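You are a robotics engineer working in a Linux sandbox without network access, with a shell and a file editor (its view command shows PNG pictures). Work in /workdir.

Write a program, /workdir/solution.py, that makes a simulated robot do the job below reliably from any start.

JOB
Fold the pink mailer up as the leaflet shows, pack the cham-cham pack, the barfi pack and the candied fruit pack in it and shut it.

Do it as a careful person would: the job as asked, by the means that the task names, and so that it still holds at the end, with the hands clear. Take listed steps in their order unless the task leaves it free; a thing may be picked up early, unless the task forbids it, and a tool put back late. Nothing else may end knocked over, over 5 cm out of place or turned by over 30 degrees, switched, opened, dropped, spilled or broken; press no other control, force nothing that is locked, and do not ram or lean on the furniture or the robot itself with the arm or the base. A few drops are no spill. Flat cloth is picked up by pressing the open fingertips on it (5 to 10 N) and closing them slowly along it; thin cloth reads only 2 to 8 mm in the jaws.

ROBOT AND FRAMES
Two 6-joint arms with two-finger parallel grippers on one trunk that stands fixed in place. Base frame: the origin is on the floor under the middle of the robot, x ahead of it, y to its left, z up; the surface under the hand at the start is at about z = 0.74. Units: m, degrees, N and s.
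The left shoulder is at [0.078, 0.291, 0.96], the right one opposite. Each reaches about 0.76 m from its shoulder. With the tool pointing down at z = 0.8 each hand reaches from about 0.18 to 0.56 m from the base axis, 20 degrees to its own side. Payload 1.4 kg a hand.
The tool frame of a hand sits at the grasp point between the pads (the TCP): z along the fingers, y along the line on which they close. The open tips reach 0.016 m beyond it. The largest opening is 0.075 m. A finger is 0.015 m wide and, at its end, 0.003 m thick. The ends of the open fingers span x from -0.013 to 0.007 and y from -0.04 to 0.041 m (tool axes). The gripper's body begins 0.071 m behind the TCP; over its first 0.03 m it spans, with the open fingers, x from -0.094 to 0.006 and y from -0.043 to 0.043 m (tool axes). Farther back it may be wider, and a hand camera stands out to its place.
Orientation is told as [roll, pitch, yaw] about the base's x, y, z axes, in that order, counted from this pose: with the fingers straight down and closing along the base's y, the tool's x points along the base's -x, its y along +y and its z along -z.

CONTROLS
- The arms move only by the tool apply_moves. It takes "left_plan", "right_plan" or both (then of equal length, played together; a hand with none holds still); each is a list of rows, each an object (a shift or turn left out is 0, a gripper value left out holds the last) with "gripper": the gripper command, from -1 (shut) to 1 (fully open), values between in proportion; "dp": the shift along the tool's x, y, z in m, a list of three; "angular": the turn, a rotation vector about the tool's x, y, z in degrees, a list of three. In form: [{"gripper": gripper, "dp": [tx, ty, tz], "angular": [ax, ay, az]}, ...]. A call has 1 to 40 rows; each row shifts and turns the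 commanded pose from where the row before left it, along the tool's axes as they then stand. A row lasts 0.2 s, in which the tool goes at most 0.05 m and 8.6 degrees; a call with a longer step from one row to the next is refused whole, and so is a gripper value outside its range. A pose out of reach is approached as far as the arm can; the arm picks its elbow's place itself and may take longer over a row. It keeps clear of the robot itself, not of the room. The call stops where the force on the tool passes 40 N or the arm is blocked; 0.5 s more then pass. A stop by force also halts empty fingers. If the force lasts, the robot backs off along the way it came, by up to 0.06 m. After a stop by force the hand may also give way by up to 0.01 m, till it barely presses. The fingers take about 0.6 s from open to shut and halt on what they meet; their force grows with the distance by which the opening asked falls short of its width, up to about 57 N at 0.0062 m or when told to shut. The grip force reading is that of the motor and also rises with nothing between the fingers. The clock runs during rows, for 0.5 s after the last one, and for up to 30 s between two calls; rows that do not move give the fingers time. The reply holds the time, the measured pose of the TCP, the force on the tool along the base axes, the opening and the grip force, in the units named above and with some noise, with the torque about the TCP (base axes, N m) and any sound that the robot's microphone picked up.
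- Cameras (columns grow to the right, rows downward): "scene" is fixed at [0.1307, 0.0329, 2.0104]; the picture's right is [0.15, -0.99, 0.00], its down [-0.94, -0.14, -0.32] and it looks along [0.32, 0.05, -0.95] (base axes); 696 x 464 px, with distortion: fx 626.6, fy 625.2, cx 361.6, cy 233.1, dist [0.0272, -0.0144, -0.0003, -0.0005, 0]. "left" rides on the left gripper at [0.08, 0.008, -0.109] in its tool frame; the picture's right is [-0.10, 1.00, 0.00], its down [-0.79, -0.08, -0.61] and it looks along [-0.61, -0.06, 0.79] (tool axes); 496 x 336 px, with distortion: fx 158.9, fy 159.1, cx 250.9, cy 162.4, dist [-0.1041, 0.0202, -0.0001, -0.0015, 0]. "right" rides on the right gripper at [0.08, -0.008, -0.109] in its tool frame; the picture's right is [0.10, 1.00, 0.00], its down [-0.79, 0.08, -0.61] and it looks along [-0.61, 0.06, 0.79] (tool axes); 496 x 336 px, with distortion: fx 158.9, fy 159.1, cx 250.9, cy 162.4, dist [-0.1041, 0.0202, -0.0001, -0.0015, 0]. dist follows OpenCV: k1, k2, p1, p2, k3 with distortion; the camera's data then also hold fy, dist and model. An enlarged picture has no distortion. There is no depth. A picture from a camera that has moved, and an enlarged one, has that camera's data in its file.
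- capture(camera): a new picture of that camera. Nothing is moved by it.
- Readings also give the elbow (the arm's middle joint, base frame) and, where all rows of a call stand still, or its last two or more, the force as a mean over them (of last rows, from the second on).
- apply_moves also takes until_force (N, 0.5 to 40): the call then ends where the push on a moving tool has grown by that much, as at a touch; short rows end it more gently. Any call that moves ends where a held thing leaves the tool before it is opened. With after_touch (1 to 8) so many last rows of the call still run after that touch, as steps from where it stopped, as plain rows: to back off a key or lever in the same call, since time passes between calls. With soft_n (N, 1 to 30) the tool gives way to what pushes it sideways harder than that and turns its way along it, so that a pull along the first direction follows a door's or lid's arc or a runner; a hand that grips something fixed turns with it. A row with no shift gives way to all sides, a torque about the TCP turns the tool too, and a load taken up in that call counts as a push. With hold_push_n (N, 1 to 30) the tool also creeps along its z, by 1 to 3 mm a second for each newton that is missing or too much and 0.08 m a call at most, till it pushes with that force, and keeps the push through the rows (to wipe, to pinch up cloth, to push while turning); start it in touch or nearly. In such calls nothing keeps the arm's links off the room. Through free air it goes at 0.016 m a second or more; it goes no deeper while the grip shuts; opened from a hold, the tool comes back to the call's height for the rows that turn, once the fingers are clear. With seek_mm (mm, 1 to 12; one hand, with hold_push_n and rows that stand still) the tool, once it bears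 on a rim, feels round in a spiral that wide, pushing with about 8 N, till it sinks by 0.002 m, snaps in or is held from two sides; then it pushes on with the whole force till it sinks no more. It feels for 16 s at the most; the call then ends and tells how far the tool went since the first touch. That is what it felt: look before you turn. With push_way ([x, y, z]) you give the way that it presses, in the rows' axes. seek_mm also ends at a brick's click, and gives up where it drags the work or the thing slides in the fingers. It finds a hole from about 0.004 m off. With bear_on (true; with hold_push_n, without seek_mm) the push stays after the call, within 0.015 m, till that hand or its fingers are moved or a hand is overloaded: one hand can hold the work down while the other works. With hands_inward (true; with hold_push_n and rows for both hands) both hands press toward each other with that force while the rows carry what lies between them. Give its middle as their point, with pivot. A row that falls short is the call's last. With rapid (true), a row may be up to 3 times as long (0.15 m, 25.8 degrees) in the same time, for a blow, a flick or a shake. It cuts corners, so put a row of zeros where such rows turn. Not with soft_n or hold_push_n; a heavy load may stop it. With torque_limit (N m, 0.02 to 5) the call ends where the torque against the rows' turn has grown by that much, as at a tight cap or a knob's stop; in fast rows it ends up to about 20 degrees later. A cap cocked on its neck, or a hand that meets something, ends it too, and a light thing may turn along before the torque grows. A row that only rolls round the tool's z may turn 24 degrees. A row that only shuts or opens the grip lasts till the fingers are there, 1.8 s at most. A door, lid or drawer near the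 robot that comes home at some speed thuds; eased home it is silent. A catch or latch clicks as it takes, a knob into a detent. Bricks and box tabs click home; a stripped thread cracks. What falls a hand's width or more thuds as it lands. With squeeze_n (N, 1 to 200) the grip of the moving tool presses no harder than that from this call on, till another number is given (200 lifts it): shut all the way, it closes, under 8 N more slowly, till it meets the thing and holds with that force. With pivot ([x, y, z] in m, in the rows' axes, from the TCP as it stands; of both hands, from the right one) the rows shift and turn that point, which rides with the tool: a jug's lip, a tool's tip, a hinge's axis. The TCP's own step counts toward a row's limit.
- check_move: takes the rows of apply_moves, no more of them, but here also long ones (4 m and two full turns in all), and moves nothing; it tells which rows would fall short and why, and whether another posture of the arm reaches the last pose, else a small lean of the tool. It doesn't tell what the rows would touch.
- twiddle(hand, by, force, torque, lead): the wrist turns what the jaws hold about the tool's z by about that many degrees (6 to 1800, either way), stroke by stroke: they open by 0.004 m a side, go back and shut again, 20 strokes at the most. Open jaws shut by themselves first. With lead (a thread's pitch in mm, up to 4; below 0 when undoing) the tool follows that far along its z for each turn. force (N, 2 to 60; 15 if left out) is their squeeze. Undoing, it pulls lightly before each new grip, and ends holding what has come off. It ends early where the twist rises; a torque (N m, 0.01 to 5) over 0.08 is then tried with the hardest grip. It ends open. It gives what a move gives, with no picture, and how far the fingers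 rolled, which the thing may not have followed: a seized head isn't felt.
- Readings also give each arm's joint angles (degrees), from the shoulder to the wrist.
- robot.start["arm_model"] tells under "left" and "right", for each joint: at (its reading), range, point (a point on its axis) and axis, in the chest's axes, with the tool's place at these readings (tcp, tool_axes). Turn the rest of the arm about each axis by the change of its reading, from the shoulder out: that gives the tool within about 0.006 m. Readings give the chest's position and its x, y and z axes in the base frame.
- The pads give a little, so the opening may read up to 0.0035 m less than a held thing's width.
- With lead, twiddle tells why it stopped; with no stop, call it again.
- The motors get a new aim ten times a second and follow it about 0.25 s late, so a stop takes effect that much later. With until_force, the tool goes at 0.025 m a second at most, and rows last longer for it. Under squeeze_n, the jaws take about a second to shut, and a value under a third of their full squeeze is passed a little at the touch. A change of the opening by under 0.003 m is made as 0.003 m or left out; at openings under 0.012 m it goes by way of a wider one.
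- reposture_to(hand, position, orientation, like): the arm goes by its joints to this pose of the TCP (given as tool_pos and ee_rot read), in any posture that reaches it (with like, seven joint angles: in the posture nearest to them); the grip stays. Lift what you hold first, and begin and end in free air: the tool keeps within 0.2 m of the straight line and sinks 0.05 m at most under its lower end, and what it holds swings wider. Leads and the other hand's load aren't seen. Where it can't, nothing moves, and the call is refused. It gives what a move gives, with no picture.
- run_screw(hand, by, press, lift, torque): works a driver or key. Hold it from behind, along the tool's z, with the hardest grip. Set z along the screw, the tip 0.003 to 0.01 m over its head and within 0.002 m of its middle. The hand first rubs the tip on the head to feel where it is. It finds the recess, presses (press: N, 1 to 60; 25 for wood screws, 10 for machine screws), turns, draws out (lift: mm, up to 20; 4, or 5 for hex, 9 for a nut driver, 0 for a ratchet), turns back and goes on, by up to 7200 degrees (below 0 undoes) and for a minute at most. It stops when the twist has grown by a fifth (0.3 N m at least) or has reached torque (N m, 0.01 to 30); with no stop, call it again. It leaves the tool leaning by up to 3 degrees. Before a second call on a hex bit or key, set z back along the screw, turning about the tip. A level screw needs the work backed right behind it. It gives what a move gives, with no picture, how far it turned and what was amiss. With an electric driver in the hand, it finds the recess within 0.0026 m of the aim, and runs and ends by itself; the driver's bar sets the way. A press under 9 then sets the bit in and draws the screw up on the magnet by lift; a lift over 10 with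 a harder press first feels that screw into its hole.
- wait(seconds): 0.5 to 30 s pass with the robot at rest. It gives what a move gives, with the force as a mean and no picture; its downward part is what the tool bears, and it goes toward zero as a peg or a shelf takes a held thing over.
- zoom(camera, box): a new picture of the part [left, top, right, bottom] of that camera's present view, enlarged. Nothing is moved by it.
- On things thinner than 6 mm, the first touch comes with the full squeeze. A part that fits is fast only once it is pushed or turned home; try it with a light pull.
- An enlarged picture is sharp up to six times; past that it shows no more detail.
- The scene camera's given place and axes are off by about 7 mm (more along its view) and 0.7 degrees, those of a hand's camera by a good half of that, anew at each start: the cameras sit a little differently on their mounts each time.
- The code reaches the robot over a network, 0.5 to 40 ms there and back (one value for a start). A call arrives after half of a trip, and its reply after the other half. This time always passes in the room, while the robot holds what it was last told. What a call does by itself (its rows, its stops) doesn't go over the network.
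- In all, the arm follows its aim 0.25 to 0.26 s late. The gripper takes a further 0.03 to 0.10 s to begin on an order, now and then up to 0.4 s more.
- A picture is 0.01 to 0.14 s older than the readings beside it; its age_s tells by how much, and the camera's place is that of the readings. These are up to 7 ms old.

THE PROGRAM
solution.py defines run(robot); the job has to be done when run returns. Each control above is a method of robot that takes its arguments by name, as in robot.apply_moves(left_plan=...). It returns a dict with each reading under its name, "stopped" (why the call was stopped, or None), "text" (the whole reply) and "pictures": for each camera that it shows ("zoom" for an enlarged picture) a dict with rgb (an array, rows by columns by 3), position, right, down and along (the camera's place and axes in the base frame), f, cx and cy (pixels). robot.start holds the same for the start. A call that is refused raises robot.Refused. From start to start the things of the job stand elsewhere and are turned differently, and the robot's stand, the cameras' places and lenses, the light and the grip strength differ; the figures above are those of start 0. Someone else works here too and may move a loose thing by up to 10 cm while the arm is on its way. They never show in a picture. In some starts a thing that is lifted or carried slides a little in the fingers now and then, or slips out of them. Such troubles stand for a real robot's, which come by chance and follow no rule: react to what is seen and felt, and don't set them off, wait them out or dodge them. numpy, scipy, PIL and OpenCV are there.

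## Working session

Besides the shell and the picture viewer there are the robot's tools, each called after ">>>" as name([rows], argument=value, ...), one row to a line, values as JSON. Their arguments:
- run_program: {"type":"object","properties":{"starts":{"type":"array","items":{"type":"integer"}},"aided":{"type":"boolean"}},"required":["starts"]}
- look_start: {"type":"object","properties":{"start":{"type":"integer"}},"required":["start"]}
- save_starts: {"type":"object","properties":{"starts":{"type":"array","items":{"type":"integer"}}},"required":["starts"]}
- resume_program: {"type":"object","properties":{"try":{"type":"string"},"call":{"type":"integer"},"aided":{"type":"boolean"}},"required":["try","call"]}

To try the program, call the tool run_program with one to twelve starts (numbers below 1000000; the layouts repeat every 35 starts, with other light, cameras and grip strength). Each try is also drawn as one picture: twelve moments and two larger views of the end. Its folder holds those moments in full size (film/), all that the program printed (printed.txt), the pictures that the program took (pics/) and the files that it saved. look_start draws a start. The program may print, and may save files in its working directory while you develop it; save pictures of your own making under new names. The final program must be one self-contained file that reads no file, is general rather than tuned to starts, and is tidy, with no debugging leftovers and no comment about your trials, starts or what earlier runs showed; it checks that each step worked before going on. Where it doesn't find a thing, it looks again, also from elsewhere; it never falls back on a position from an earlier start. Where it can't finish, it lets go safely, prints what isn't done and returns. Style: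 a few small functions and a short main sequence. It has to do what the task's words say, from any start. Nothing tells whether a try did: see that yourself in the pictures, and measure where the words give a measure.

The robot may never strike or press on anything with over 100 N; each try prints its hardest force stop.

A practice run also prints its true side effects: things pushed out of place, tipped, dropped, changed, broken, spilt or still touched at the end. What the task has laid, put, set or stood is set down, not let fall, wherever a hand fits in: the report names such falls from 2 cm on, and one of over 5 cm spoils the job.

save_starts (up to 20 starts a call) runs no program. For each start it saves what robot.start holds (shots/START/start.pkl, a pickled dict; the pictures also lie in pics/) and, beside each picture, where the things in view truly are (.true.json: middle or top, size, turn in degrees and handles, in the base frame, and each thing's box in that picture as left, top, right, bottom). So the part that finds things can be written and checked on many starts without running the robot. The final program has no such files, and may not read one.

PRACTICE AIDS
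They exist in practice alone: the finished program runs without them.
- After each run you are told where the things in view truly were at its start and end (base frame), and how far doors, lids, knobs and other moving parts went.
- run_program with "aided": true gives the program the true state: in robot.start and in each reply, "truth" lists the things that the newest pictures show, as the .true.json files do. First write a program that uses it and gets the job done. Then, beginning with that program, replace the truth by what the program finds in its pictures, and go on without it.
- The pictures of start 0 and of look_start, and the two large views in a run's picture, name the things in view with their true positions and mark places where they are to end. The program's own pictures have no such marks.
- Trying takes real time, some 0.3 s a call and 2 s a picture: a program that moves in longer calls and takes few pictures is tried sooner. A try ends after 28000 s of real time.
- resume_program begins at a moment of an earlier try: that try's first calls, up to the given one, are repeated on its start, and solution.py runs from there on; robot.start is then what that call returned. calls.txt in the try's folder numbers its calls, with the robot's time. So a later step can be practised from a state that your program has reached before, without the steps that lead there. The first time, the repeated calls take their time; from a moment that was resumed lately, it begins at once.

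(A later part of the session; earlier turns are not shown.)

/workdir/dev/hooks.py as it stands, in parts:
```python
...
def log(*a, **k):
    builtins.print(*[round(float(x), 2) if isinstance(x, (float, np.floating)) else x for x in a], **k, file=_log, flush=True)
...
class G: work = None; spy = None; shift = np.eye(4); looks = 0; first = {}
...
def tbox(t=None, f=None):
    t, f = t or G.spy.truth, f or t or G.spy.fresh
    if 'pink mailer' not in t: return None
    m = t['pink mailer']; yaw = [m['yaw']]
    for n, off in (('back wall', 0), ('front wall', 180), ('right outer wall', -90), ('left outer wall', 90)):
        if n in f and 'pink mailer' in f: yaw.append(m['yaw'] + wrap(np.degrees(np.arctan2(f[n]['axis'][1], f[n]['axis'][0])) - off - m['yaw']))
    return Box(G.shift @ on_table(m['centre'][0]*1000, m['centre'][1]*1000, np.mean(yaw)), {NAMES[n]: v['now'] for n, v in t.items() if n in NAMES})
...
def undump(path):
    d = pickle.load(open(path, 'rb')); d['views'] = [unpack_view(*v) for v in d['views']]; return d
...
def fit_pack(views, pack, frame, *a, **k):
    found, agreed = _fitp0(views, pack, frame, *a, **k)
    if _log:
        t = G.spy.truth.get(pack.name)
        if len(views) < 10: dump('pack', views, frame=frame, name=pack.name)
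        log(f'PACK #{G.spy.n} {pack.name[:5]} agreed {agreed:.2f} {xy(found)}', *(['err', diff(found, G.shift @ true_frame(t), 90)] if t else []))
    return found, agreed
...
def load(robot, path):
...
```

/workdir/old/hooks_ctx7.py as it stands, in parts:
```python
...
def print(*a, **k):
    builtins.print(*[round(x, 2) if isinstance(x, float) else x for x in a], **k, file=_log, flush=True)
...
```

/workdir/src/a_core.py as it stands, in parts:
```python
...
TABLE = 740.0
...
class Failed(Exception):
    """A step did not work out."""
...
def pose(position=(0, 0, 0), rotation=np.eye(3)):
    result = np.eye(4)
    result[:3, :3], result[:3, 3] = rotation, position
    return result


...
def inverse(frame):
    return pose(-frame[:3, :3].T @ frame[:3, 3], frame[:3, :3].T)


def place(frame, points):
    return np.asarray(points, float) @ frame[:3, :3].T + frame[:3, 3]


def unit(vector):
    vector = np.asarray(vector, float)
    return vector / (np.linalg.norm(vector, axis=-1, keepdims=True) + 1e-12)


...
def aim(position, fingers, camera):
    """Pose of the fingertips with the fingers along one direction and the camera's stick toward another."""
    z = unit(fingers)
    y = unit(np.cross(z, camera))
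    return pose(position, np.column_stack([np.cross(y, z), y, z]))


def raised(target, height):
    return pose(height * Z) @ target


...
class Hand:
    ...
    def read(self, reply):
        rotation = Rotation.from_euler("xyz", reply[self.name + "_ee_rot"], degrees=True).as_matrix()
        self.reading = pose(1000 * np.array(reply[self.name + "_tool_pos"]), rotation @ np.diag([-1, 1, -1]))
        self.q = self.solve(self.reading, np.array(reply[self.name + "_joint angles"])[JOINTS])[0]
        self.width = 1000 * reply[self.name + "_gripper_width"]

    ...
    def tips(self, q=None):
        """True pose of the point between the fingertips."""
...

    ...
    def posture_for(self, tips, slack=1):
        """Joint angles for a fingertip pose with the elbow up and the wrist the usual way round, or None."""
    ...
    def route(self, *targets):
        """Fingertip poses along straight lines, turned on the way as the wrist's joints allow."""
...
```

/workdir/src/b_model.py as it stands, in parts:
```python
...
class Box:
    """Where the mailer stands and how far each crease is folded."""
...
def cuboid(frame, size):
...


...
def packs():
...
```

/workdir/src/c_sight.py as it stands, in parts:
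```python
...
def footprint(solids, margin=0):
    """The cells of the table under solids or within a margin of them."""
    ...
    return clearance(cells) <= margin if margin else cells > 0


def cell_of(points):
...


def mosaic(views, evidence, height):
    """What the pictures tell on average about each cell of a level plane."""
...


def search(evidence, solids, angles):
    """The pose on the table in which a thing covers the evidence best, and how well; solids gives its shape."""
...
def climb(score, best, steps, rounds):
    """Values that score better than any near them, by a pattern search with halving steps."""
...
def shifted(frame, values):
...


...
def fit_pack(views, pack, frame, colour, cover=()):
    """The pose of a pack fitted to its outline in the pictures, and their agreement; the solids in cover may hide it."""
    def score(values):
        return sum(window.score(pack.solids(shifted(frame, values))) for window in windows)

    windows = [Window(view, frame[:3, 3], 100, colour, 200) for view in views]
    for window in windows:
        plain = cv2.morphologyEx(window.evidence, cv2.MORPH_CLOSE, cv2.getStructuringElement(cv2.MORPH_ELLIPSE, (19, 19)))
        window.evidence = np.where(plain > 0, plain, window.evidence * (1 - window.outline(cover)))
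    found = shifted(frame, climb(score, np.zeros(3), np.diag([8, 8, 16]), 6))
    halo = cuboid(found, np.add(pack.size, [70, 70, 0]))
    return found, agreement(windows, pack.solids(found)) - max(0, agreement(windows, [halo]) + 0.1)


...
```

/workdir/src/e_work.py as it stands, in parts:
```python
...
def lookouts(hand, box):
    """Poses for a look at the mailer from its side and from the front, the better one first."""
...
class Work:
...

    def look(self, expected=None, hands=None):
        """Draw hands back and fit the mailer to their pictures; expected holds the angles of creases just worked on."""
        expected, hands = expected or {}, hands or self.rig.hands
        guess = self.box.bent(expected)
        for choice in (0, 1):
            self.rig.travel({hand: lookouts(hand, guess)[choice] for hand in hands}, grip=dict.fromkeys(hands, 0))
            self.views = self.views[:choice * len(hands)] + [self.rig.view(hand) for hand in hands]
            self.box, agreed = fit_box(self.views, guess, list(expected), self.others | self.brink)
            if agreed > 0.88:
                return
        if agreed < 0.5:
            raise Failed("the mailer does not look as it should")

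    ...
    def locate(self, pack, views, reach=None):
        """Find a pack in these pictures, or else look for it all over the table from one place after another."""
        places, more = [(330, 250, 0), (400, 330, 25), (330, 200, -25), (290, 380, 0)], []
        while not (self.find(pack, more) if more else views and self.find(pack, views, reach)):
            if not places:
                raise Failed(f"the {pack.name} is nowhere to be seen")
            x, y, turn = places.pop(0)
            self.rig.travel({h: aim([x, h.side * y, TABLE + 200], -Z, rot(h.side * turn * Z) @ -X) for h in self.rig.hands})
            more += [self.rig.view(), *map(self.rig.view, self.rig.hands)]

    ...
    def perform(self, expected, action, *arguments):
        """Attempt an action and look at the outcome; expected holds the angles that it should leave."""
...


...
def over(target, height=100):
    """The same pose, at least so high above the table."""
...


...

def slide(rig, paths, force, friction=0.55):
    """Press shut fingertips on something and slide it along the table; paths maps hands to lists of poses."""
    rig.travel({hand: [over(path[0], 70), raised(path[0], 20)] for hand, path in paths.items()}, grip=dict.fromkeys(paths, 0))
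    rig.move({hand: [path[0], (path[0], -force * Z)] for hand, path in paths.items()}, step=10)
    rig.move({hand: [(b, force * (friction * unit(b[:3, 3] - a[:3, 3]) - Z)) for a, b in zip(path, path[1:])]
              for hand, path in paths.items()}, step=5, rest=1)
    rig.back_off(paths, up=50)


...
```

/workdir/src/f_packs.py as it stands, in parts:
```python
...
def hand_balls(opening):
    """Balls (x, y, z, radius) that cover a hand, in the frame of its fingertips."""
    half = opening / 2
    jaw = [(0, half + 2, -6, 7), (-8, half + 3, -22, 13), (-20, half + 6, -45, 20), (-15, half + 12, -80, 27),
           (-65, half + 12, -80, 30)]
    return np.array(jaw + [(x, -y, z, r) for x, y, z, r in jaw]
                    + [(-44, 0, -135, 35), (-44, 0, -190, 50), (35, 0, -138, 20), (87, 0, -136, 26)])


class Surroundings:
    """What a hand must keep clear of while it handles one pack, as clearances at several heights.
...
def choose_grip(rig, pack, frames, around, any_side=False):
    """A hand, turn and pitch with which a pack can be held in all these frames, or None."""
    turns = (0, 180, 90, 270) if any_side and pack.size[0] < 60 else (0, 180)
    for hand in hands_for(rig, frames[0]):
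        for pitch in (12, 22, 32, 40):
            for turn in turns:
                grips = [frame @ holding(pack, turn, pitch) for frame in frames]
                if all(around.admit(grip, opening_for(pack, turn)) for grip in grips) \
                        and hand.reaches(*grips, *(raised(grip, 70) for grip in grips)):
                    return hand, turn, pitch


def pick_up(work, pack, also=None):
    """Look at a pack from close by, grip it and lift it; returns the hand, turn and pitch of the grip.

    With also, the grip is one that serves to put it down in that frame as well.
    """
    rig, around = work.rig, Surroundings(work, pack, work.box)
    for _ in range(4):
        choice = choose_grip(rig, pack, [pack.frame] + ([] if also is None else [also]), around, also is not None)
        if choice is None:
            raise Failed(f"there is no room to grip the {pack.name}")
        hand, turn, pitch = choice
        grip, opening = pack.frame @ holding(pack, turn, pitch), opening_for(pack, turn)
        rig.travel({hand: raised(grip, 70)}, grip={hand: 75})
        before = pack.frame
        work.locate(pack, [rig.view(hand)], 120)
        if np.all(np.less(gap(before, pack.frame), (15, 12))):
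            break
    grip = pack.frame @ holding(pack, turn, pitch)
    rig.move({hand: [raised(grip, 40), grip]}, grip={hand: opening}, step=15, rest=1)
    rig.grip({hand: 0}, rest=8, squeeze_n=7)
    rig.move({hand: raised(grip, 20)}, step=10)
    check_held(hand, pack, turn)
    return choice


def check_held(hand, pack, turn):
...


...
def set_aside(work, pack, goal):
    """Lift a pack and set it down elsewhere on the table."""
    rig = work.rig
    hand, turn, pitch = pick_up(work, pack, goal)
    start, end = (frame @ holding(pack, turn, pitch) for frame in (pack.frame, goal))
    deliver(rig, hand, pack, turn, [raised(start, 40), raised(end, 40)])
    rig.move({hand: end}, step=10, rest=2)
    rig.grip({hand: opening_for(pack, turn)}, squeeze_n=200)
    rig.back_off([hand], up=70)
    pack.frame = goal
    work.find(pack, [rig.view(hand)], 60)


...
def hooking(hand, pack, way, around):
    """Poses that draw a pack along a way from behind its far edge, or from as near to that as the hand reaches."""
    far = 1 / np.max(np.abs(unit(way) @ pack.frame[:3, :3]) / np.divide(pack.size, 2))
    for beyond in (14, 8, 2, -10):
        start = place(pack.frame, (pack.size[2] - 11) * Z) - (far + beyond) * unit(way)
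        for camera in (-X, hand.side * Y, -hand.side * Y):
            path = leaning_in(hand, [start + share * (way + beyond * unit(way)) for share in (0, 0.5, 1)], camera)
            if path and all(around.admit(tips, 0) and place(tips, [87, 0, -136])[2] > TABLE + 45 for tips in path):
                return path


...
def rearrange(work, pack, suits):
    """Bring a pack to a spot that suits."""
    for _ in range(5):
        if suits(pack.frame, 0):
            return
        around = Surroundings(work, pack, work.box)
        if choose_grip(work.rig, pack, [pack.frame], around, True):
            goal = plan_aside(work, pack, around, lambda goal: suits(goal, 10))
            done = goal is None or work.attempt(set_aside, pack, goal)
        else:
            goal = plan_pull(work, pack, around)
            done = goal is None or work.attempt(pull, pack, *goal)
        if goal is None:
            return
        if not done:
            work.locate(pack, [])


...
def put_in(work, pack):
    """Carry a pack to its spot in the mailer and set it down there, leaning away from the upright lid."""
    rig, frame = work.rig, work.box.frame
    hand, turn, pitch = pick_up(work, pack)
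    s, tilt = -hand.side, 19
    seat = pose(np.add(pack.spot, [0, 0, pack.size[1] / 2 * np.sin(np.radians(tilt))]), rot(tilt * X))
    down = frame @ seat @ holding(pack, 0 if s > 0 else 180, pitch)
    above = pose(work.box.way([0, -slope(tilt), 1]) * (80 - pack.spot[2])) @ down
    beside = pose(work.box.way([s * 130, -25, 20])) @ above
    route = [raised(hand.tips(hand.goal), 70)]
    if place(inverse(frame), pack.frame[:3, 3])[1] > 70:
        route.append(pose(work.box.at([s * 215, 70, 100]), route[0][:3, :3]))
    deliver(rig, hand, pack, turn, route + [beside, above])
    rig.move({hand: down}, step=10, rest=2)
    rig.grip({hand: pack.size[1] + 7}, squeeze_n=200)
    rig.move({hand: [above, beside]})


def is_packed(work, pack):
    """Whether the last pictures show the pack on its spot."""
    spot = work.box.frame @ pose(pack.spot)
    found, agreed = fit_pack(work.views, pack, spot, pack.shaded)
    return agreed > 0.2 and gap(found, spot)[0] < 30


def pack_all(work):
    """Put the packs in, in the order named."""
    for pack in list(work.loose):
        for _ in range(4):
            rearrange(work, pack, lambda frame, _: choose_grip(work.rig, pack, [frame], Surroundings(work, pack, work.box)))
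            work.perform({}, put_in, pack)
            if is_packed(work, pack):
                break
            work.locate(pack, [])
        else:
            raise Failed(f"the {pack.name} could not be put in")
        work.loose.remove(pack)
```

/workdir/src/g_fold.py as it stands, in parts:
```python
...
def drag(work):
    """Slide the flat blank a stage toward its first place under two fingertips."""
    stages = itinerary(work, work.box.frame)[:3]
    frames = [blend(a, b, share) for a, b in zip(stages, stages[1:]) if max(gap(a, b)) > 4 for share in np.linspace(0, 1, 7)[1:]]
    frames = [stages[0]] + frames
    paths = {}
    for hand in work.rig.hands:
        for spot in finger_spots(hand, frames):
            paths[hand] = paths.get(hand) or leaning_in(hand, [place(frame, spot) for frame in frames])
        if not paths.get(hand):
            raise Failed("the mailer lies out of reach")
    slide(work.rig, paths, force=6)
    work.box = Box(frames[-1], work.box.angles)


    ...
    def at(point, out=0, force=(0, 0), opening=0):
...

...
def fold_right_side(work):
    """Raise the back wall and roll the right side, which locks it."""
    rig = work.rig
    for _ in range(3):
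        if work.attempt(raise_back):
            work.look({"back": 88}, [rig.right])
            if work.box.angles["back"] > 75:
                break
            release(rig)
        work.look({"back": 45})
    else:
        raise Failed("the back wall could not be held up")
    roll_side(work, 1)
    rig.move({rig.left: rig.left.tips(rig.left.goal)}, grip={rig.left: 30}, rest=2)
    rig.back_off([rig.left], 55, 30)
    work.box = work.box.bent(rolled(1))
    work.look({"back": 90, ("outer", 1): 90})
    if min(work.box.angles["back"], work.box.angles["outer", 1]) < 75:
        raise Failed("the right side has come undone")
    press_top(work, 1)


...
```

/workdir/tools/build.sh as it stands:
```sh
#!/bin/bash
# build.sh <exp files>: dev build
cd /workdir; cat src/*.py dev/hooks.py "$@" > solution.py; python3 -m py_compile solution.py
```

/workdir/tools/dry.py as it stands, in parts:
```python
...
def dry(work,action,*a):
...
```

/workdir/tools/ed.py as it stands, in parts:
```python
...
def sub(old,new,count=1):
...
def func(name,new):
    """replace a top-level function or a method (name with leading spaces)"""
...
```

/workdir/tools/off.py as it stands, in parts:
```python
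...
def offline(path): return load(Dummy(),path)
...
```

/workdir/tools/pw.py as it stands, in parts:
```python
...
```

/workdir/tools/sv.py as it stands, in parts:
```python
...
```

View /tmp/a.png

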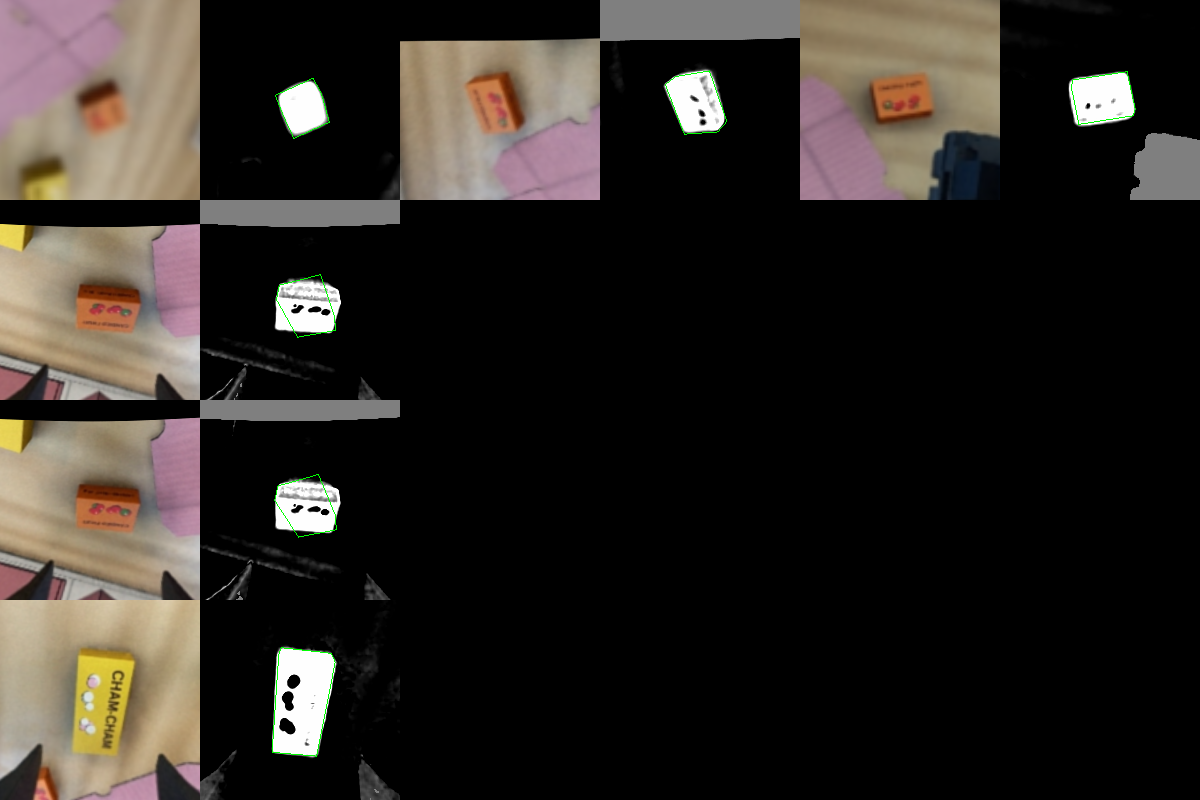

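```bash
cd /workdir; python3 - <<'E'
import sys; sys.path.insert(0,'tools')
from ed import *
sub('''    found = shifted(frame, climb(score, np.zeros(3), np.diag([8, 8, 16]), 6))
''','''    found = shifted(frame, max((climb(score, turn * Z, np.diag([8, 8, 16]), 6) for turn in (0, 45, 90, -45)), key=score))
''')
E
python3 tools/pw.py 069_start0/pack_048.pkl 069_start0/pack_050.pkl 069_start0/pack_060.pkl 069_start0/pack_080.pkl; awk '/CHECKPOINT pack_all/{f=1} f' runs/069_start0/log.txt | grep -A12 "TRY pull" | cut -c1-220 | head -20; cat tools/off.py tools/dry.py; ls runs/069_start0/film
```

```text
069_start0/pack_048.pkl 0.91 [614 -37 y18]  left hsv[22. 61. 68.] v90 0.75 right hsv[22. 60. 70.] v90 0.78 scene hsv[23. 70. 65.] v90 0.72
069_start0/pack_050.pkl 0.9 [613 -34 y-162]  right hsv[20. 65. 67.] v90 0.75
069_start0/pack_060.pkl 0.89 [613 -34 y-163]  right hsv[20. 65. 66.] v90 0.74
069_start0/pack_080.pkl 0.95 [556 -165 y94]  right hsv[50. 71. 79.] v90 0.87
TRY pull candied fruit pack right
#350 t760 slide:972 r[47 230 26] e[3 -1 -6] r1 w0.0 | [402 43 y-89] t45 F89 B89 L-2 rfe89 rbe89 rw-2 ro90 rt90 ri89 lfe89 lbe89 lo90 lt94 li86
#351 t761 slide:973 r[38 230 3] e[4 -4 -9] r2 w0.0 | [403 50 y-93] t60 F89 B89 rfe89 rbe89 rw-1 ro90 rt90 ri89 lfe89 lbe89 lo90 lt94 li86
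#352 t766 slide:974 r[108 186 3] e[4 -5 -9] r2 w0.0 | [404 52 y-97] t68 F89 B89 rfe89 rbe89 rw2 ro90 rt90 ri89 lfe89 lbe89 lo90 lt94 li86
#353 t768 slide:976 r[116 159 62] e[1 -1 0] r0 w0.0 | [428 49 y-93] t90 F89 B90 rfe89 rbe89 rw1 ro90 rt90 ri89 lfe89 lbe89 lw1 lo90 lt94 li86
#354 t772 look:880 l[-188 -73 192] e[-1 0 2] r0 w0.0 r[243 -54 190] e[1 2 0] r1 w0.0 | [428 49 y-92] t90 F89 B90 rfe89 rbe89 rw1 ro90 rt90 ri89 lfe89 lbe89 lw1 lo90 lt94 li86
LOOK #356 agreed 0.15 [490 15 y-41] moved [12.  92.  46.2] err [31.6 63.  51.5] cpu0.2  chamin[ 7. 18. 25.]y-179t90 barfin[-32.  42.  23.]y-1t90 cand[ 657. -154.  750.]y39
#357 t776 look:880 l[-144 -1 290] e[1 0 0] r0 w0.0 r[195 12 292] e[0 0 2] r0 w0.0 | [428 49 y-92] t90 F89 B90 rfe89 rbe89 rw1 ro90 rt90 ri89 lfe89 lbe89 lw1 lo90 lt94 li86
LOOK #359 agreed 0.24 [480 49 y-96] moved [-22.  84.  -9.] err [-1.5 51.9 -3.7] cpu0.5  chamin[ 7. 18. 25.]y-179t90 barfin[-32.  42.  23.]y-1t90 cand[ 657. -154.  750.]y39
FAILED pull Failed the mailer does not look as it should
#360 t778 release:929 l[-142 0 293] e[2 1 4] r0 w20.0 | [428 49 y-92] t90 F89 B90 rfe89 rbe89 rw1 ro90 rt90 ri89 lfe89 lbe89 lw1 lo90 lt94 li86
#361 t779 release:930 l[-162 -14 326] e[1 1 4] r1 w20.0 | [428 49 y-92] t90 F89 B90 rfe89 rbe89 rw1 ro90 rt90 ri89 lfe89 lbe89 lw1 lo90 lt94 li86
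#362 t780 release:929 r[196 12 294] e[1 0 2] r0 w20.0 | [428 49 y-92] t90 F89 B90 rfe89 rbe89 rw1 ro90 rt90 ri89 lfe89 lbe89 lw1 lo90 lt94 li86
# offline: exec sources, load a checkpoint without robot
NOLOG=1
import glob
exec(''.join(open(f).read() for f in sorted(glob.glob('/workdir/src/*.py')))+open('/workdir/dev/hooks.py').read())

class Dummy:
    start={}; Refused=Exception
def offline(path): return load(Dummy(),path)
def _seg(a,b,n): return np.linspace(a,b,n)
def hand_points(w):
    P=[];tag=[]
    def add(p,t): p=np.reshape(p,(-1,3)); P.append(p); tag.extend([t]*len(p))
    for s in(1,-1):
        for z in np.arange(0,-69,-4.):
            rear=np.interp(-z,[0,50,61,68],[-5.5,-52,-70,-95]); th=np.interp(-z,[0,25,68],[2.5,6.5,24])
            for x in np.linspace(6.3,rear,int((6.3-rear)/8)+2):
                f=1 if x>-15 else 0.5
                add([[x,s*w/2,z],[x,s*(w/2+th*f),z]],'tip' if z>-13 else 'finger')
    g=lambda xs,ys,zs: np.stack(np.meshgrid(xs,ys,zs),-1)
    add(g(_seg(-96,6.5,9),_seg(-w/2-36,w/2+36,8),[-68,-78]),'carriage')
    add(g(_seg(-96,6.5,9),_seg(-42,42,7),[-78,-102]),'body')
    for z in range(-110,-200,-15): add([[-44+29*np.cos(a),29*np.sin(a),z] for a in np.arange(0,6.28,.6)],'motor')
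    add(g(_seg(-15,80,9),[0],[-138]),'stick'); add(g([72,102],[-20,20],[-122,-150]),'camera')
    return np.vstack(P),np.array(tag)
def arm_points(h,q,w):
    P,t=hand_points(w); P=place(h.tips(q),P)
    _,pts,ax=h.chain(q+h.offsets); pts=place(h.base,pts); S=[];sph=np.array([[1,0,0],[-1,0,0],[0,1,0],[0,-1,0],[0,0,1],[0,0,-1]])
    for c,r in [(pts[4]+ax[4]*d,32) for d in(-60,-30,0,25)]+[(pts[3],38)]+[(p,32) for p in _seg(pts[3],pts[2],7)]: S.append(c+r*sph)
    S=np.vstack(S); return np.vstack([P,S]),np.r_[t,['wrist']*len(S)]
def panel_gap(box,name,P):
    l=place(inverse(box.panel(name)),P); o=PANELS[name][3]; a,b=o,np.roll(o,-1,0); d=b-a
    t=np.clip(((l[:,None,:2]-a)*d).sum(-1)/(d*d).sum(-1),0,1); e=np.linalg.norm(l[:,None,:2]-a-t[...,None]*d,axis=-1).min(1)*~inside(o,l)
    return np.hypot(e,np.maximum(abs(l[:,2]-1.5)-1.5,0))
from scipy.spatial import cKDTree
def check(tag,box,items,skip=(),near=8):
    """items: {hand:(pose,w)}"""
    out=f'{tag}:'; A={}
    for h,(T,w) in items.items():
        h.range[2,0]=18
        q,m=h.joints_for(T,h.goal)
        if m>1: q,m=min((h.joints_for(T,s) for s in(h.zero,np.array([0,30,100,0,90,0.]))),key=lambda r:r[1])
        if m<1: h.goal=q
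        P,t=A[h]=arm_points(h,q,w); out+=f' {h.name[0]}{q.round().astype(int).tolist()}'+(f' MISS{m:.0f}' if m>1 else '')
        body=t!='tip'; z=P[body,2]-TABLE; i=z.argmin()
        if t[body][i]!='finger' and z[i]<40: out+=f' table:{t[body][i]}{z[i]:.0f}'
        mid=(abs(P[:,1])<260)&(P[:,2]<1000)
        if P[mid,0].min()<190: out+=f' trunk x{P[mid,0].min():.0f}'
        for n in PANELS:
            if n in skip: continue
            d=panel_gap(box,n,P[body]); i=d.argmin()
            if d[i]<near: out+=f' {n}:{t[body][i]}{d[i]:.0f}'
    if len(A)==2:
        (P,t),(Q,u)=A.values(); d,j=cKDTree(Q).query(P); i=d.argmin(); out+=f' hands {t[i]}/{u[j[i]]} {d[i]:.0f}'
    print(out.replace("'",''))
exec(open('/workdir/tools/sv.py').read())
class DryRobot:
    start={}; Refused=KeyError; n=0; clock=0; truth={}; fresh={}
    def wait(s,**k): pass
STAT={}
def dry_play(rig,rows,**o):
    for steps in zip(*rows.values()):
        for h,s in zip(rows,steps): h.command,h.goal,h.lead,h.load,h.opening=s; h.q=h.goal; h.width=max(2,h.opening)
        pts={}
        for h in rig.hands:
            P,t=pts[h]=arm_points(h,h.q,h.width); mid=(abs(P[:,1])<260)&(P[:,2]<1000)
            def low(k,v): STAT[h.name[0]+k]=min(STAT.get(h.name[0]+k,1e9),v)
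            C,ct=arm_points(h,h.solve(h.command,h.q)[0]-h.offsets,h.width)
            low('T',min(C[(ct!='wrist')&(ct!='motor')&(C[:,2]<850),0].min(initial=900)-158,C[ct=='motor',0].min()-160))
            low('z',P[(t!='tip')&(t!='finger'),2].min()-TABLE)
            m=np.minimum(h.q-h.range[:,0],h.range[:,1]-h.q)
            for i in range(6):
                if m[i]<10: low(f'j{i+1}',m[i])
        if len(rows)==2 or 1:
            d=cKDTree(pts[rig.left][0]).query(pts[rig.right][0][::3])[0].min(); STAT['hh']=min(STAT.get('hh',1e9),d)
Rig.play=dry_play; Rig.move=_move0
def dry(work,action,*a):
    STAT.clear()
    for h in work.rig.hands: h.goal=h.q=h.posture_for(lookouts(h,work.box)[0]); h.command=h.chain(h.q)[0]; h.opening=h.width=0; h.load=np.zeros(6)
    try: action(work,*a); r='ok  '
    except Failed as e: r='FAIL '+str(e)[4:]+' '
    return r+' '.join(f'{k}{v:.0f}' for k,v in sorted(STAT.items()) if not(k[1]=='T' and v>60 or k[1]=='z' and v>35 or k=='hh' and v>40))
00_0s.png
01_36s.png
02_70s.png
03_102s.png
04_131s.png
05_203s.png
06_291s.png
07_409s.png
08_569s.png
09_666s.png
10_760s.png
11_844s.png
```

```bash
cd /workdir; cat > tools/jumps.py <<'E'
import glob,re,sys,numpy as np
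for run in sorted(glob.glob('/workdir/runs/'+sys.argv[1])):
    last={}; tries=[]; out=''
    for l in open(run+'/log.txt'):
        if l.startswith('TRY'): tries.append(' '.join(l.split()[1:3]))
        if l.startswith('LOOK'):
            for n,x,y in re.findall(r' (cham|barf|cand)\[ *(-?[\d.]+) +(-?[\d.]+)',l):
                p=np.array([float(x),float(y)])
                if n in last and np.linalg.norm(p-last[n])>4 and not any(n in t for t in tries): out+=f'\n    {l.split()[1]} {n} {last[n]}->{p} {tries}'
                last[n]=p
            tries=[]
            m=re.search(r'moved \[ *(\S+) +(\S+) +(\S+) *\]',l)
        if l.startswith('PACK'):
            pass
    print(run[14:],out)
E
python3 tools/jumps.py '06[89]*'; grep -c "PACK" runs/069_*/log.txt | tr '\n' ' '; grep -il "moved\|someone" runs/06*/printed.txt | head
```

```text
068_start0 
068_start1 
068_start10 
    #63 barf [303. 312.]->[328. 375.] ['drag']
068_start19 
068_start21 
068_start27 
068_start28 
068_start31 
068_start7 
068_start9 
069_start0 
    #99 cand [612. -36.]->[652. -92.] ['drag']
    #106 cand [652. -92.]->[ 657. -154.] ['drag']
069_start10 
069_start11 
069_start12 
069_start13 
069_start15 
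069_start27 
069_start28 
069_start29 
069_start3 
069_start32 
069_start7 
runs/069_start0/log.txt:24 runs/069_start10/log.txt:13 runs/069_start11/log.txt:13 runs/069_start12/log.txt:11 runs/069_start13/log.txt:9 runs/069_start15/log.txt:11 runs/069_start27/log.txt:17 runs/069_start28/log.txt:13 runs/069_start29/log.txt:15 runs/069_start3/log.txt:9 runs/069_start32/log.txt:13 runs/069_start7/log.txt:11 runs/065_start27/printed.txt
```

```bash
cd /workdir; cat > /tmp/j.py <<'E'
import glob,re,sys,numpy as np,pickle,os
for run in sorted(glob.glob('/workdir/runs/'+sys.argv[1])):
    last={}; out=''; cur=''; prev=''
    for l in open(run+'/log.txt'):
        if l.startswith('TRY'): cur=l.strip()[4:]
        m=re.match(r'PACK (#\d+) (\w{4})\S* agreed (\S+) \[(-?\d+) (-?\d+)',l)
        if m:
            n=m[2]; p=np.array([float(m[4]),float(m[5])])
            if n in last and np.linalg.norm(p-last[n])>12 and n in cur and 'pick_up' in prev: out+=f'\n   {m[1]} {n} {last[n]}->{p} {cur}'
            last[n]=p
        if l.startswith('#'): prev=l
        m=re.match(r'LOOK (#\d+).*moved \[ *(\S+) +(\S+) +(\S+) *\]',l)
        if m and np.hypot(float(m[2]),float(m[3]))>22 and cur!='drag': out+=f'\n   {m[1]} box {m[2]} {m[3]} {cur}'
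    print(run[14:],out,end='\n' if out else ' ')
E
python3 /tmp/j.py '06[589]*'; cat runs/065_start27/printed.txt | grep -i "moved\|someone" | head -3 | cut -c1-200
```

```text
065_start1  065_start19  065_start27  065_start31 
   #211 box 20. -21. raise_back
065_start34 
   #249 barf [477. 264.]->[398. 287.] put_in barfi pack
065_start7  068_start0 
   #321 cand [ 255. -597.]->[ 192. -561.] put_in candied fruit pack
   #327 cand [ 257. -596.]->[ 185. -617.] put_in candied fruit pack
   #350 cand [ 256. -127.]->[346.  -6.] put_in candied fruit pack
   #366 cand [ 260. -195.]->[ 192. -261.] put_in candied fruit pack
068_start1 
   #350 box 237. -92.8 tuck_in
   #353 box 248. -0. tuck_in
   #360 box -68.5 28. tuck_in
   #363 box -67.8 31.5 tuck_in
068_start10 
   #255 box -40.5 3.2 put_in cham-cham pack
   #258 box -110. -50.8 put_in cham-cham pack
068_start19 
   #224 cham [ 574. -273.]->[ 520. -263.] put_in cham-cham pack
   #226 cham [ 520. -263.]->[ 499. -257.] put_in cham-cham pack
068_start21  068_start27 
   #332 cand [ 293. -253.]->[ 272. -372.] put_in candied fruit pack
   #355 cand [295. -65.]->[ 205. -167.] put_in candied fruit pack
   #378 cand [ 289. -238.]->[ 239. -292.] put_in candied fruit pack
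   #401 cand [ 291. -245.]->[ 230. -285.] put_in candied fruit pack
   #407 cand [294. 154.]->[220.  86.] put_in candied fruit pack
   #413 cand [ 288. -238.]->[ 234. -287.] put_in candied fruit pack
   #419 cand [294. 154.]->[222.  91.] put_in candied fruit pack
068_start28  068_start31 
   #307 box 36. 6. crease_wings
   #310 box 37. 7.5 crease_wings
068_start7 
   #339 box 234. -116. tuck_in
   #342 box 255. -1. tuck_in
   #349 box -75.2 21.5 tuck_in
   #352 box -75. 25.5 tuck_in
068_start9 
   #336 box 235.8 -94.2 tuck_in
   #339 box 239. 4.5 tuck_in
069_start0 
   #356 box 12. 92. pull candied fruit pack right
   #359 box -22. 84. pull candied fruit pack right
   #389 box -82. 28. put_in candied fruit pack
   #392 box -82.8 15.2 put_in candied fruit pack
069_start10  069_start11  069_start12  069_start13 
   #34 cand [ 672. -200.]->[ 644. -201.] set_aside candied fruit pack [550 -215 y96]
   #36 cand [ 644. -201.]->[ 678. -197.] set_aside candied fruit pack [550 -215 y96]
069_start15  069_start27  069_start28  069_start29 
   #284 barf [555. 400.]->[577. 349.] put_in barfi pack
069_start3  069_start32  069_start7  given up: the mailer could not be moved into place
```

```bash
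cd /workdir; python3 - <<'E'
import sys; sys.path.insert(0,'tools')
from ed import *
func('    admit','''
    def admit(self, hand, tips, opening):
        """Whether there is room for a hand in this pose and for its forearm."""
        balls = hand_balls(opening)
        centres = place(tips, balls[:, :3])
        forearm = centres[-1] + np.outer([70, 140, 210], unit((hand.points[0] - centres[-1]) * [1, 1, 0]) + 0.3 * Z)
        centres, radii = np.vstack([centres, forearm]), np.r_[balls[:, 3], 45, 45, 45]
        return not any(((centres[:, 2] - radii < TABLE + height) & (room[cell_of(centres)] < radii)).any()
                       for height, room in self.layers)
''')
sub('''[(-44, 0, -135, 35), (-44, 0, -190, 50), (35, 0, -138, 20), (87, 0, -136, 26)])''','''[(35, 0, -138, 20), (87, 0, -136, 26), (-44, 0, -135, 35), (-44, 0, -190, 50)])''')
sub('"""Balls (x, y, z, radius) that cover a hand, in the frame of its fingertips."""','"""Balls (x, y, z, radius) that cover a hand up to its wrist, in the frame of its fingertips."""')
sub('around.admit(grip, ','around.admit(hand, grip, ')
sub('around.admit(tips, 0)','around.admit(hand, tips, 0)')
sub('''    def look(self, expected=None, hands=None):''','''    def round_lid(self, hand, target):
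        """Poses that lead from a pose behind the upright lid out to its side; none for a pose elsewhere."""
        u, v, z = place(inverse(self.box.frame), target[:3, 3])
        if self.box.angles["back"] < 70 or v < 70:
            return []
        points = [[-hand.side * max(-hand.side * u, 220), at, max(z, 110)] for at in (v, 70)]
        poses = [pose(self.box.at(point), target[:3, :3]) for point in points]
        return [via for via in poses if hand.posture_for(via) is not None]

    def travel(self, targets, grip=None):
        """Take hands through free air to a pose, or through a list of them, and round the lid where they pass it."""
        routes = {}
        for hand, poses in targets.items():
            routes[hand], last = [], hand.tips(hand.goal)
            for target in poses if isinstance(poses, list) else [poses]:
                out, back = self.round_lid(hand, last), self.round_lid(hand, target)
                routes[hand] += ([] if out and back else out + back[::-1]) + [target]
                last = target
        self.rig.travel(routes, grip)

    def look(self, expected=None, hands=None):''')
sub('''            self.rig.travel({hand: lookouts(hand, guess)[choice] for hand in hands}''','''            self.travel({hand: lookouts(hand, guess)[choice] for hand in hands}''')
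sub('''            self.rig.travel({h: aim([x,''','''            self.travel({h: aim([x,''')
sub('''        rig.travel({hand: raised(grip, 70)}, grip={hand: 75})''','''        work.travel({hand: raised(grip, 70)}, grip={hand: 75})''')
func('deliver','''
def deliver(work, hand, pack, turn, poses):
    """Take a pack that has just been lifted through poses; if the arm cannot, lower it again where it was."""
    lifted = hand.tips(hand.goal)
    try:
        work.travel({hand: poses})
    except (Failed, work.rig.robot.Refused):
        work.travel({hand: [over(lifted, hand.tips()[2, 3] - TABLE), raised(lifted, -20)]})
        raise
    check_held(hand, pack, turn)
''')
sub('deliver(rig, hand, pack, turn, [raised','deliver(work, hand, pack, turn, [raised')
sub('''    route = [raised(hand.tips(hand.goal), 70)]
    if place(inverse(frame), pack.frame[:3, 3])[1] > 70:
        route.append(pose(work.box.at([s * 215, 70, 100]), route[0][:3, :3]))
    deliver(rig, hand, pack, turn, route + [beside, above])
''','''    deliver(work, hand, pack, turn, [raised(hand.tips(hand.goal), 70), beside, above])
''')
sub('''def slide(rig, paths, force, friction=0.55):''','''def slide(work, paths, force, friction=0.55):''')
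sub('''    rig.travel({hand: [over(path[0], 70), raised(path[0], 20)] for hand, path in paths.items()}, grip=dict.fromkeys(paths, 0))
''','''    rig = work.rig
    work.travel({hand: [over(path[0], 70), raised(path[0], 20)] for hand, path in paths.items()}, grip=dict.fromkeys(paths, 0))
''')
sub('slide(work.rig, ','slide(work, ') if 0 else None
import re,glob
for p in glob.glob('/workdir/src/*.py'):
    s=open(p).read(); open(p,'w').write(s.replace('slide(work.rig, ','slide(work, '))
func('is_packed','''
def is_packed(work, pack):
    """Whether the last pictures show the pack on its spot or, if it has slipped there, elsewhere in the mailer."""
    floor = footprint([cuboid(work.box.frame, (150, 95, 0))])
    evidence = np.where(floor, mosaic(work.views, pack.shaded, pack.spot[2] + pack.size[2]), -1)
    elsewhere = raised(search(evidence, pack.solids, range(0, 180, 30))[0], pack.spot[2])
    fits = (fit_pack(work.views, pack, frame, pack.shaded) for frame in (work.box.frame @ pose(pack.spot), elsewhere))
    return any(agreed > 0.2 and floor[cell_of(found[:3, 3])] for found, agreed in fits)
''')
func('pack_all','''
def pack_all(work):
    """Put the packs in, in the order named."""
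    def in_reach(frame, spare=0):
        return choose_grip(work.rig, pack, [frame], Surroundings(work, pack, work.box))

    for pack in list(work.loose):
        for again in range(4):
            if again or not in_reach(pack.frame):
                work.locate(pack, [])
                rearrange(work, pack, in_reach)
            work.perform({}, put_in, pack)
            if is_packed(work, pack):
                break
        else:
            raise Failed(f"the {pack.name} could not be put in")
        work.loose.remove(pack)
''')
sub('''    for _ in range(5):
        if suits(pack.frame, 0):''','''    for _ in range(7):
        if suits(pack.frame, 0):''')
E
cat > /tmp/t.py <<'E'
exec(open('/workdir/tools/dry.py').read())
import os
for r in sorted(glob.glob('/workdir/runs/06[89]_*/ck_pack_all.pkl')):
    w=offline(r[14:]); out=r[14:-16]
    w.locate=lambda *a: None; w.rig.view=lambda *a:None
    globals()['check_held']=lambda *a:None
    for p in list(w.loose):
        c=choose_grip(w.rig,p,[p.frame],Surroundings(w,p,w.box))
        out+=f' | {p.name[:4]} {place(inverse(w.box.frame),p.frame[:3,3])[:2].round()} '+(f'{c[0].name[0]}{c[1]},{c[2]} '+dry(w,put_in,p) if c else 'NONE')
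        w.loose.remove(p)
    print(out)
E
python3 /tmp/t.py
```

```text
068_start0 | cham [261. 188.] r180,22 ok   | barf [-351.   67.] l0,12 ok   | cand [189. 279.] r180,40 ok  
068_start1 | cham [288.  31.] r180,12 ok   | barf [-295.   -9.] l180,12 ok   | cand [229. 117.] r0,12 ok  
068_start10 | cham [182. 264.] r180,40 ok   | barf [-287. -100.] l180,12 ok   | cand [303.  26.] r180,12 ok  
068_start19 | cham [272. 169.] r180,12 ok  rj38 rj44 | barf [-264.  224.] l180,22 ok   | cand [156. 222.] NONE
068_start21 | cham [329. -59.] r0,12 ok   | barf [-284.   38.] l0,12 ok   | cand [217. 269.] r180,40 ok  
068_start27 | cham [303.  13.] r180,12 ok   | barf [-297.   32.] l180,12 ok   | cand [211. 328.] NONE
068_start28 | cham [335.  61.] r180,12 ok   | barf [-321.  -84.] l180,12 ok   | cand [247. 112.] r180,12 ok  
068_start31 | cham [258. 131.] r0,12 ok   | barf [-326.  -51.] l180,12 ok   | cand [196. 222.] r0,40 ok  
068_start7 | cham [ 386. -133.] r180,12 ok   | barf [-281.  -36.] l180,12 ok   | cand [278. 114.] r0,12 ok  
068_start9 | cham [270. -89.] r0,12 ok  rT53 | barf [-321.   44.] l0,12 ok   | cand [300.  31.] r180,12 ok  
069_start0 | cham [293. 129.] r180,12 ok   | barf [-350.   78.] l0,12 ok   | cand [ 69. 206.] NONE
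069_start10 | cham [278. 153.] r180,12 ok   | barf [-290.  -91.] l180,12 ok   | cand [286. -42.] r180,12 ok  
069_start11 | cham [ 299. -153.] r0,12 ok  rT25 | barf [-328.  -47.] l0,12 ok   | cand [185. 117.] r180,12 ok  
069_start12 | cham [286.  82.] r0,12 ok   | barf [-274.  -63.] l0,12 ok   | cand [362. 215.] r0,32 ok  
069_start15 | cham [ 361. -121.] r180,12 ok  rT-9 | barf [-299.   75.] l0,12 ok   | cand [283.  -7.] r0,12 ok  
069_start27 | cham [303.  13.] r180,12 ok   | barf [-296.   36.] l180,12 ok   | cand [248. 160.] r0,12 ok  
069_start28 | cham [337.  59.] r180,12 ok   | barf [-318.  -83.] l180,12 ok   | cand [249.  96.] r180,12 ok  
069_start29 | cham [281. 153.] r0,12 ok   | barf [-364.  175.] l180,12 ok   | cand [305. -10.] r180,12 ok  
069_start3 | cham [347. -89.] r180,12 ok  rT41 | barf [-269.  -64.] l0,12 ok   | cand [366. 136.] r180,12 ok  
069_start32 | cham [ 200. -156.] r0,12 ok  rT1 | barf [-282. -156.] l180,12 ok  lT-6 | cand [321.  67.] r180,12 ok  
069_start7 | cham [ 385. -128.] r180,12 ok   | barf [-283.  -40.] l180,12 ok   | cand [273. 118.] r0,12 ok  
```

```bash
cd /workdir; cat tools/t8.py; time python3 tools/t8.py; cat tools/c3.py
```

```text
exec(open('/workdir/tools/dry.py').read())
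for s in S:
    w,d=survey_work(s); w.rig.robot=DryRobot(); w.rig.clicks=0; out=''
    def set_aside_(work,pack,goal):
        global out
        c=choose_grip(work.rig,pack,[pack.frame,goal],Surroundings(work,pack,work.box),True)
        out+=f' aside {pack.name[:4]} {xy(pack.frame)}>{xy(goal)} {c[0].name[0]}{c[1:]}'; pack.frame=goal
    def pull_(work,pack,hand,path):
        global out
        out+=f' pull {pack.name[:4]} {xy(pack.frame)} {hand.name[0]} from {path[0][:3,3].round()} to {path[-1][:2,3].round()} tilt {np.degrees(np.arccos(-path[0][2,2])):.0f} cam {path[0][:3,0].round(1)} '+dry(work,lambda w:slide(w.rig,{hand:path},2))
        pack.frame=pose(path[-1][:3,3]-path[0][:3,3]-10*unit(path[-1][:3,3]-path[0][:3,3]))@pack.frame
    set_aside,pull=set_aside_,pull_; Work.attempt=lambda w,a,*r:(a(w,*r),True)[1]
    t=time.process_time(); make_room(w)
    print(s,f'cpu{time.process_time()-t:.0f}',out)
    w.box=Box(w.tray_site,TRAY); print('   ',[(lambda c:c and (c[0].name[0],)+c[1:])(choose_grip(w.rig,p,[p.frame],Surroundings(w,p,w.box))) for p in w.loose])
exec(open('/workdir/tools/off.py').read())
import sys
for f in sorted(glob.glob('/workdir/runs/'+sys.argv[1]+'/pack_*.pkl')):
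    d=undump(f); G.shift=d['shift']; t=tbox(d['truth'],d['fresh']); p=[p for p in packs() if p.name==d['name']][0]
    if t is None or d['frame'][2,3]<741: continue
    fr,a=_fitp0(d['views'],p,d['frame'],p.shaded); tr_=d['truth'][p.name]
    print(f[14:],p.name[:5],len(d['views']),round(a,2),place(inverse(t.frame),fr[:3,3]),round(wrap(angle_of(fr)-angle_of(t.frame))),'true',place(inverse(t.frame)@G.shift,np.array(tr_['centre'])*1000),tr_['tilt'])Traceback (most recent call last):
  File "/workdir/tools/t8.py", line 13, in <module>
    t=time.process_time(); make_room(w)
                           ~~~~~~~~~^^^
  File "<string>", line 1207, in make_room
  File "<string>", line 1191, in rearrange
  File "/workdir/tools/t8.py", line 12, in <lambda>
    set_aside,pull=set_aside_,pull_; Work.attempt=lambda w,a,*r:(a(w,*r),True)[1]
                                                                 ~^^^^^^
  File "/workdir/tools/t8.py", line 10, in pull_
    out+=f' pull {pack.name[:4]} {xy(pack.frame)} {hand.name[0]} from {path[0][:3,3].round()} to {path[-1][:2,3].round()} tilt {np.degrees(np.arccos(-path[0][2,2])):.0f} cam {path[0][:3,0].round(1)} '+dry(work,lambda w:slide(w.rig,{hand:path},2))
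                                                                                                                                                                                                         ~~~^^^^^^^^^^^^^^^^^^^^^^^^^^^^^^^^^^^^^^^^^^
  File "<string>", line 25, in dry
  File "/workdir/tools/t8.py", line 10, in <lambda>
    out+=f' pull {pack.name[:4]} {xy(pack.frame)} {hand.name[0]} from {path[0][:3,3].round()} to {path[-1][:2,3].round()} tilt {np.degrees(np.arccos(-path[0][2,2])):.0f} cam {path[0][:3,0].round(1)} '+dry(work,lambda w:slide(w.rig,{hand:path},2))
                                                                                                                                                                                                                           ~~~~~^^^^^^^^^^^^^^^^^^^^^
  File "<string>", line 995, in slide
AttributeError: 'Rig' object has no attribute 'rig'

real	0m4.463s
user	0m4.062s
sys	0m0.142s
```

```bash
cd /workdir; sed -i 's/slide(w.rig,/slide(w,/' tools/t8.py; time python3 tools/t8.py; cat > tools/c4.py <<'E'
# c4.py glob: is_packed on the look dumps with a tray, for packs in and not in the tray
exec(open('/workdir/tools/off.py').read())
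import sys,collections
C=collections.Counter()
for run in sorted(glob.glob('/workdir/runs/'+sys.argv[1])):
    F=sorted(glob.glob(run+'/look_*.pkl')); n=0
    for f in F:
        d=pickle.load(open(f,'rb'))
        if d['angles']['outer',-1]<80 or d['names'] or d['angles']['wing',1]>5 or len(d['views'])<4: continue
        d=undump(f); G.shift=d['shift']; t=tbox(d['truth'],d['fresh'])
        if d['truth']['pink mailer']['tilt']>10: continue
        class W: pass
        w=W(); w.views=d['views']; w.box=Box(d['frame'],d['angles']); ins=[]
        for p in packs():
            if p.name not in d['truth']: continue
            l=place(inverse(t.frame)@G.shift,np.array(d['truth'][p.name]['centre'])*1000); ins.append((p,abs(l[0])<80 and abs(l[1])<50))
        last=max([i for i,(p,k) in enumerate(ins) if k],default=0)
        for p,k in ins[last:]:
            r=is_packed(w,p); C[p.name[:4],bool(k),bool(r)]+=1
            if r!=k: print(f[14:],p.name,k,r)
print(C)
E
time python3 tools/c4.py '06[89]*'
```

```text
0 cpu5  pull cand [713 18 y4] r from [723.  29. 752.] to [624. -20.] tilt 59 cam [ 0.3 -0.9 -0.2] ok  rj39 rz15 aside cand [623 -26 y4]>[550 -275 y-26] r(180, 40) aside cham [558 -168 y94]>[640 -230 y34] r(180, 32)
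    [('r', 180, 32), ('l', 0, 12), ('r', 180, 12)]
1 cpu0  aside cham [427 -273 y155]>[430 -290 y-175] r(0, 12) aside cand [475 -185 y73]>[520 -230 y103] r(180, 12)
    [('r', 0, 12), ('l', 0, 12), ('r', 0, 12)]
7 cpu0  aside barf [353 216 y76]>[355 280 y16] l(180, 12)
    [('r', 180, 12), ('l', 180, 12), ('r', 0, 12)]
9 cpu0  aside cham [335 -262 y74]>[325 -275 y-16] r(180, 12)
    [('r', 180, 12), ('l', 0, 12), ('r', 180, 12)]
10 cpu1  aside cham [635 -104 y4]>[565 -245 y34] r(180, 32) aside cand [410 -182 y4]>[370 -260 y94] r(180, 12)
    [('r', 180, 12), ('l', 180, 12), ('r', 180, 12)]
14 cpu0  aside barf [520 125 y80]>[535 250 y140] l(0, 12)
    [('r', 180, 12), ('l', 0, 12), ('r', 0, 12)]
15 cpu0  aside barf [475 186 y169]>[475 295 y169] l(0, 12)
    [('r', 180, 12), ('l', 0, 12), ('r', 0, 12)]
19 cpu1  aside cand [655 -146 y108]>[580 -170 y78] r(90, 32)
    [('r', 180, 12), ('l', 180, 22), ('r', 180, 22)]
27 cpu3  pull cand [726 -213 y114] r from [ 769. -202.  751.] to [ 696. -211.] tilt 49 cam [ 0.1 -1.  -0.1] ok  rz28 aside cand [662 -221 y114]>[565 -245 y114] r(90, 32) aside barf [429 267 y34]>[430 295 y-26] l(180, 22)
    [('r', 180, 12), ('l', 180, 12), ('r', 0, 12)]
28 cpu1  aside cham [288 -136 y108]>[475 -260 y18] r(180, 12) aside cand [479 -171 y55]>[505 -170 y-5] r(180, 12)
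    [('r', 180, 12), ('l', 180, 12), ('r', 180, 12)]
29 cpu3  pull cham [667 -224 y120] r from [ 710. -217.  757.] to [ 616. -228.] tilt 44 cam [-0.7  0.1 -0.7] ok  rz33 aside cham [584 -234 y120]>[550 -275 y180] r(0, 22) aside cand [496 -206 y127]>[400 -275 y97] r(0, 32)
    [('r', 0, 12), ('l', 180, 12), ('r', 180, 12)]
31 cpu4  aside cham [403 -167 y146]>[520 -200 y-154] r(0, 12) aside cand [615 -21 y154]>[595 -125 y64] r(90, 40)
    [('r', 0, 12), ('l', 180, 12), ('r', 180, 32)]
Counter({('cand', False, False): 54, ('barf', True, True): 29, ('barf', False, False): 25, ('cham', True, True): 21, ('cand', True, True): 17, ('cham', False, False): 4})
real	0m53.872s
user	0m47.440s
sys	0m0.390s

real	0m40.988s
user	0m38.234s
sys	0m0.332s
```

```bash
cd /workdir; tools/build.sh
```

```text
(no output)
```

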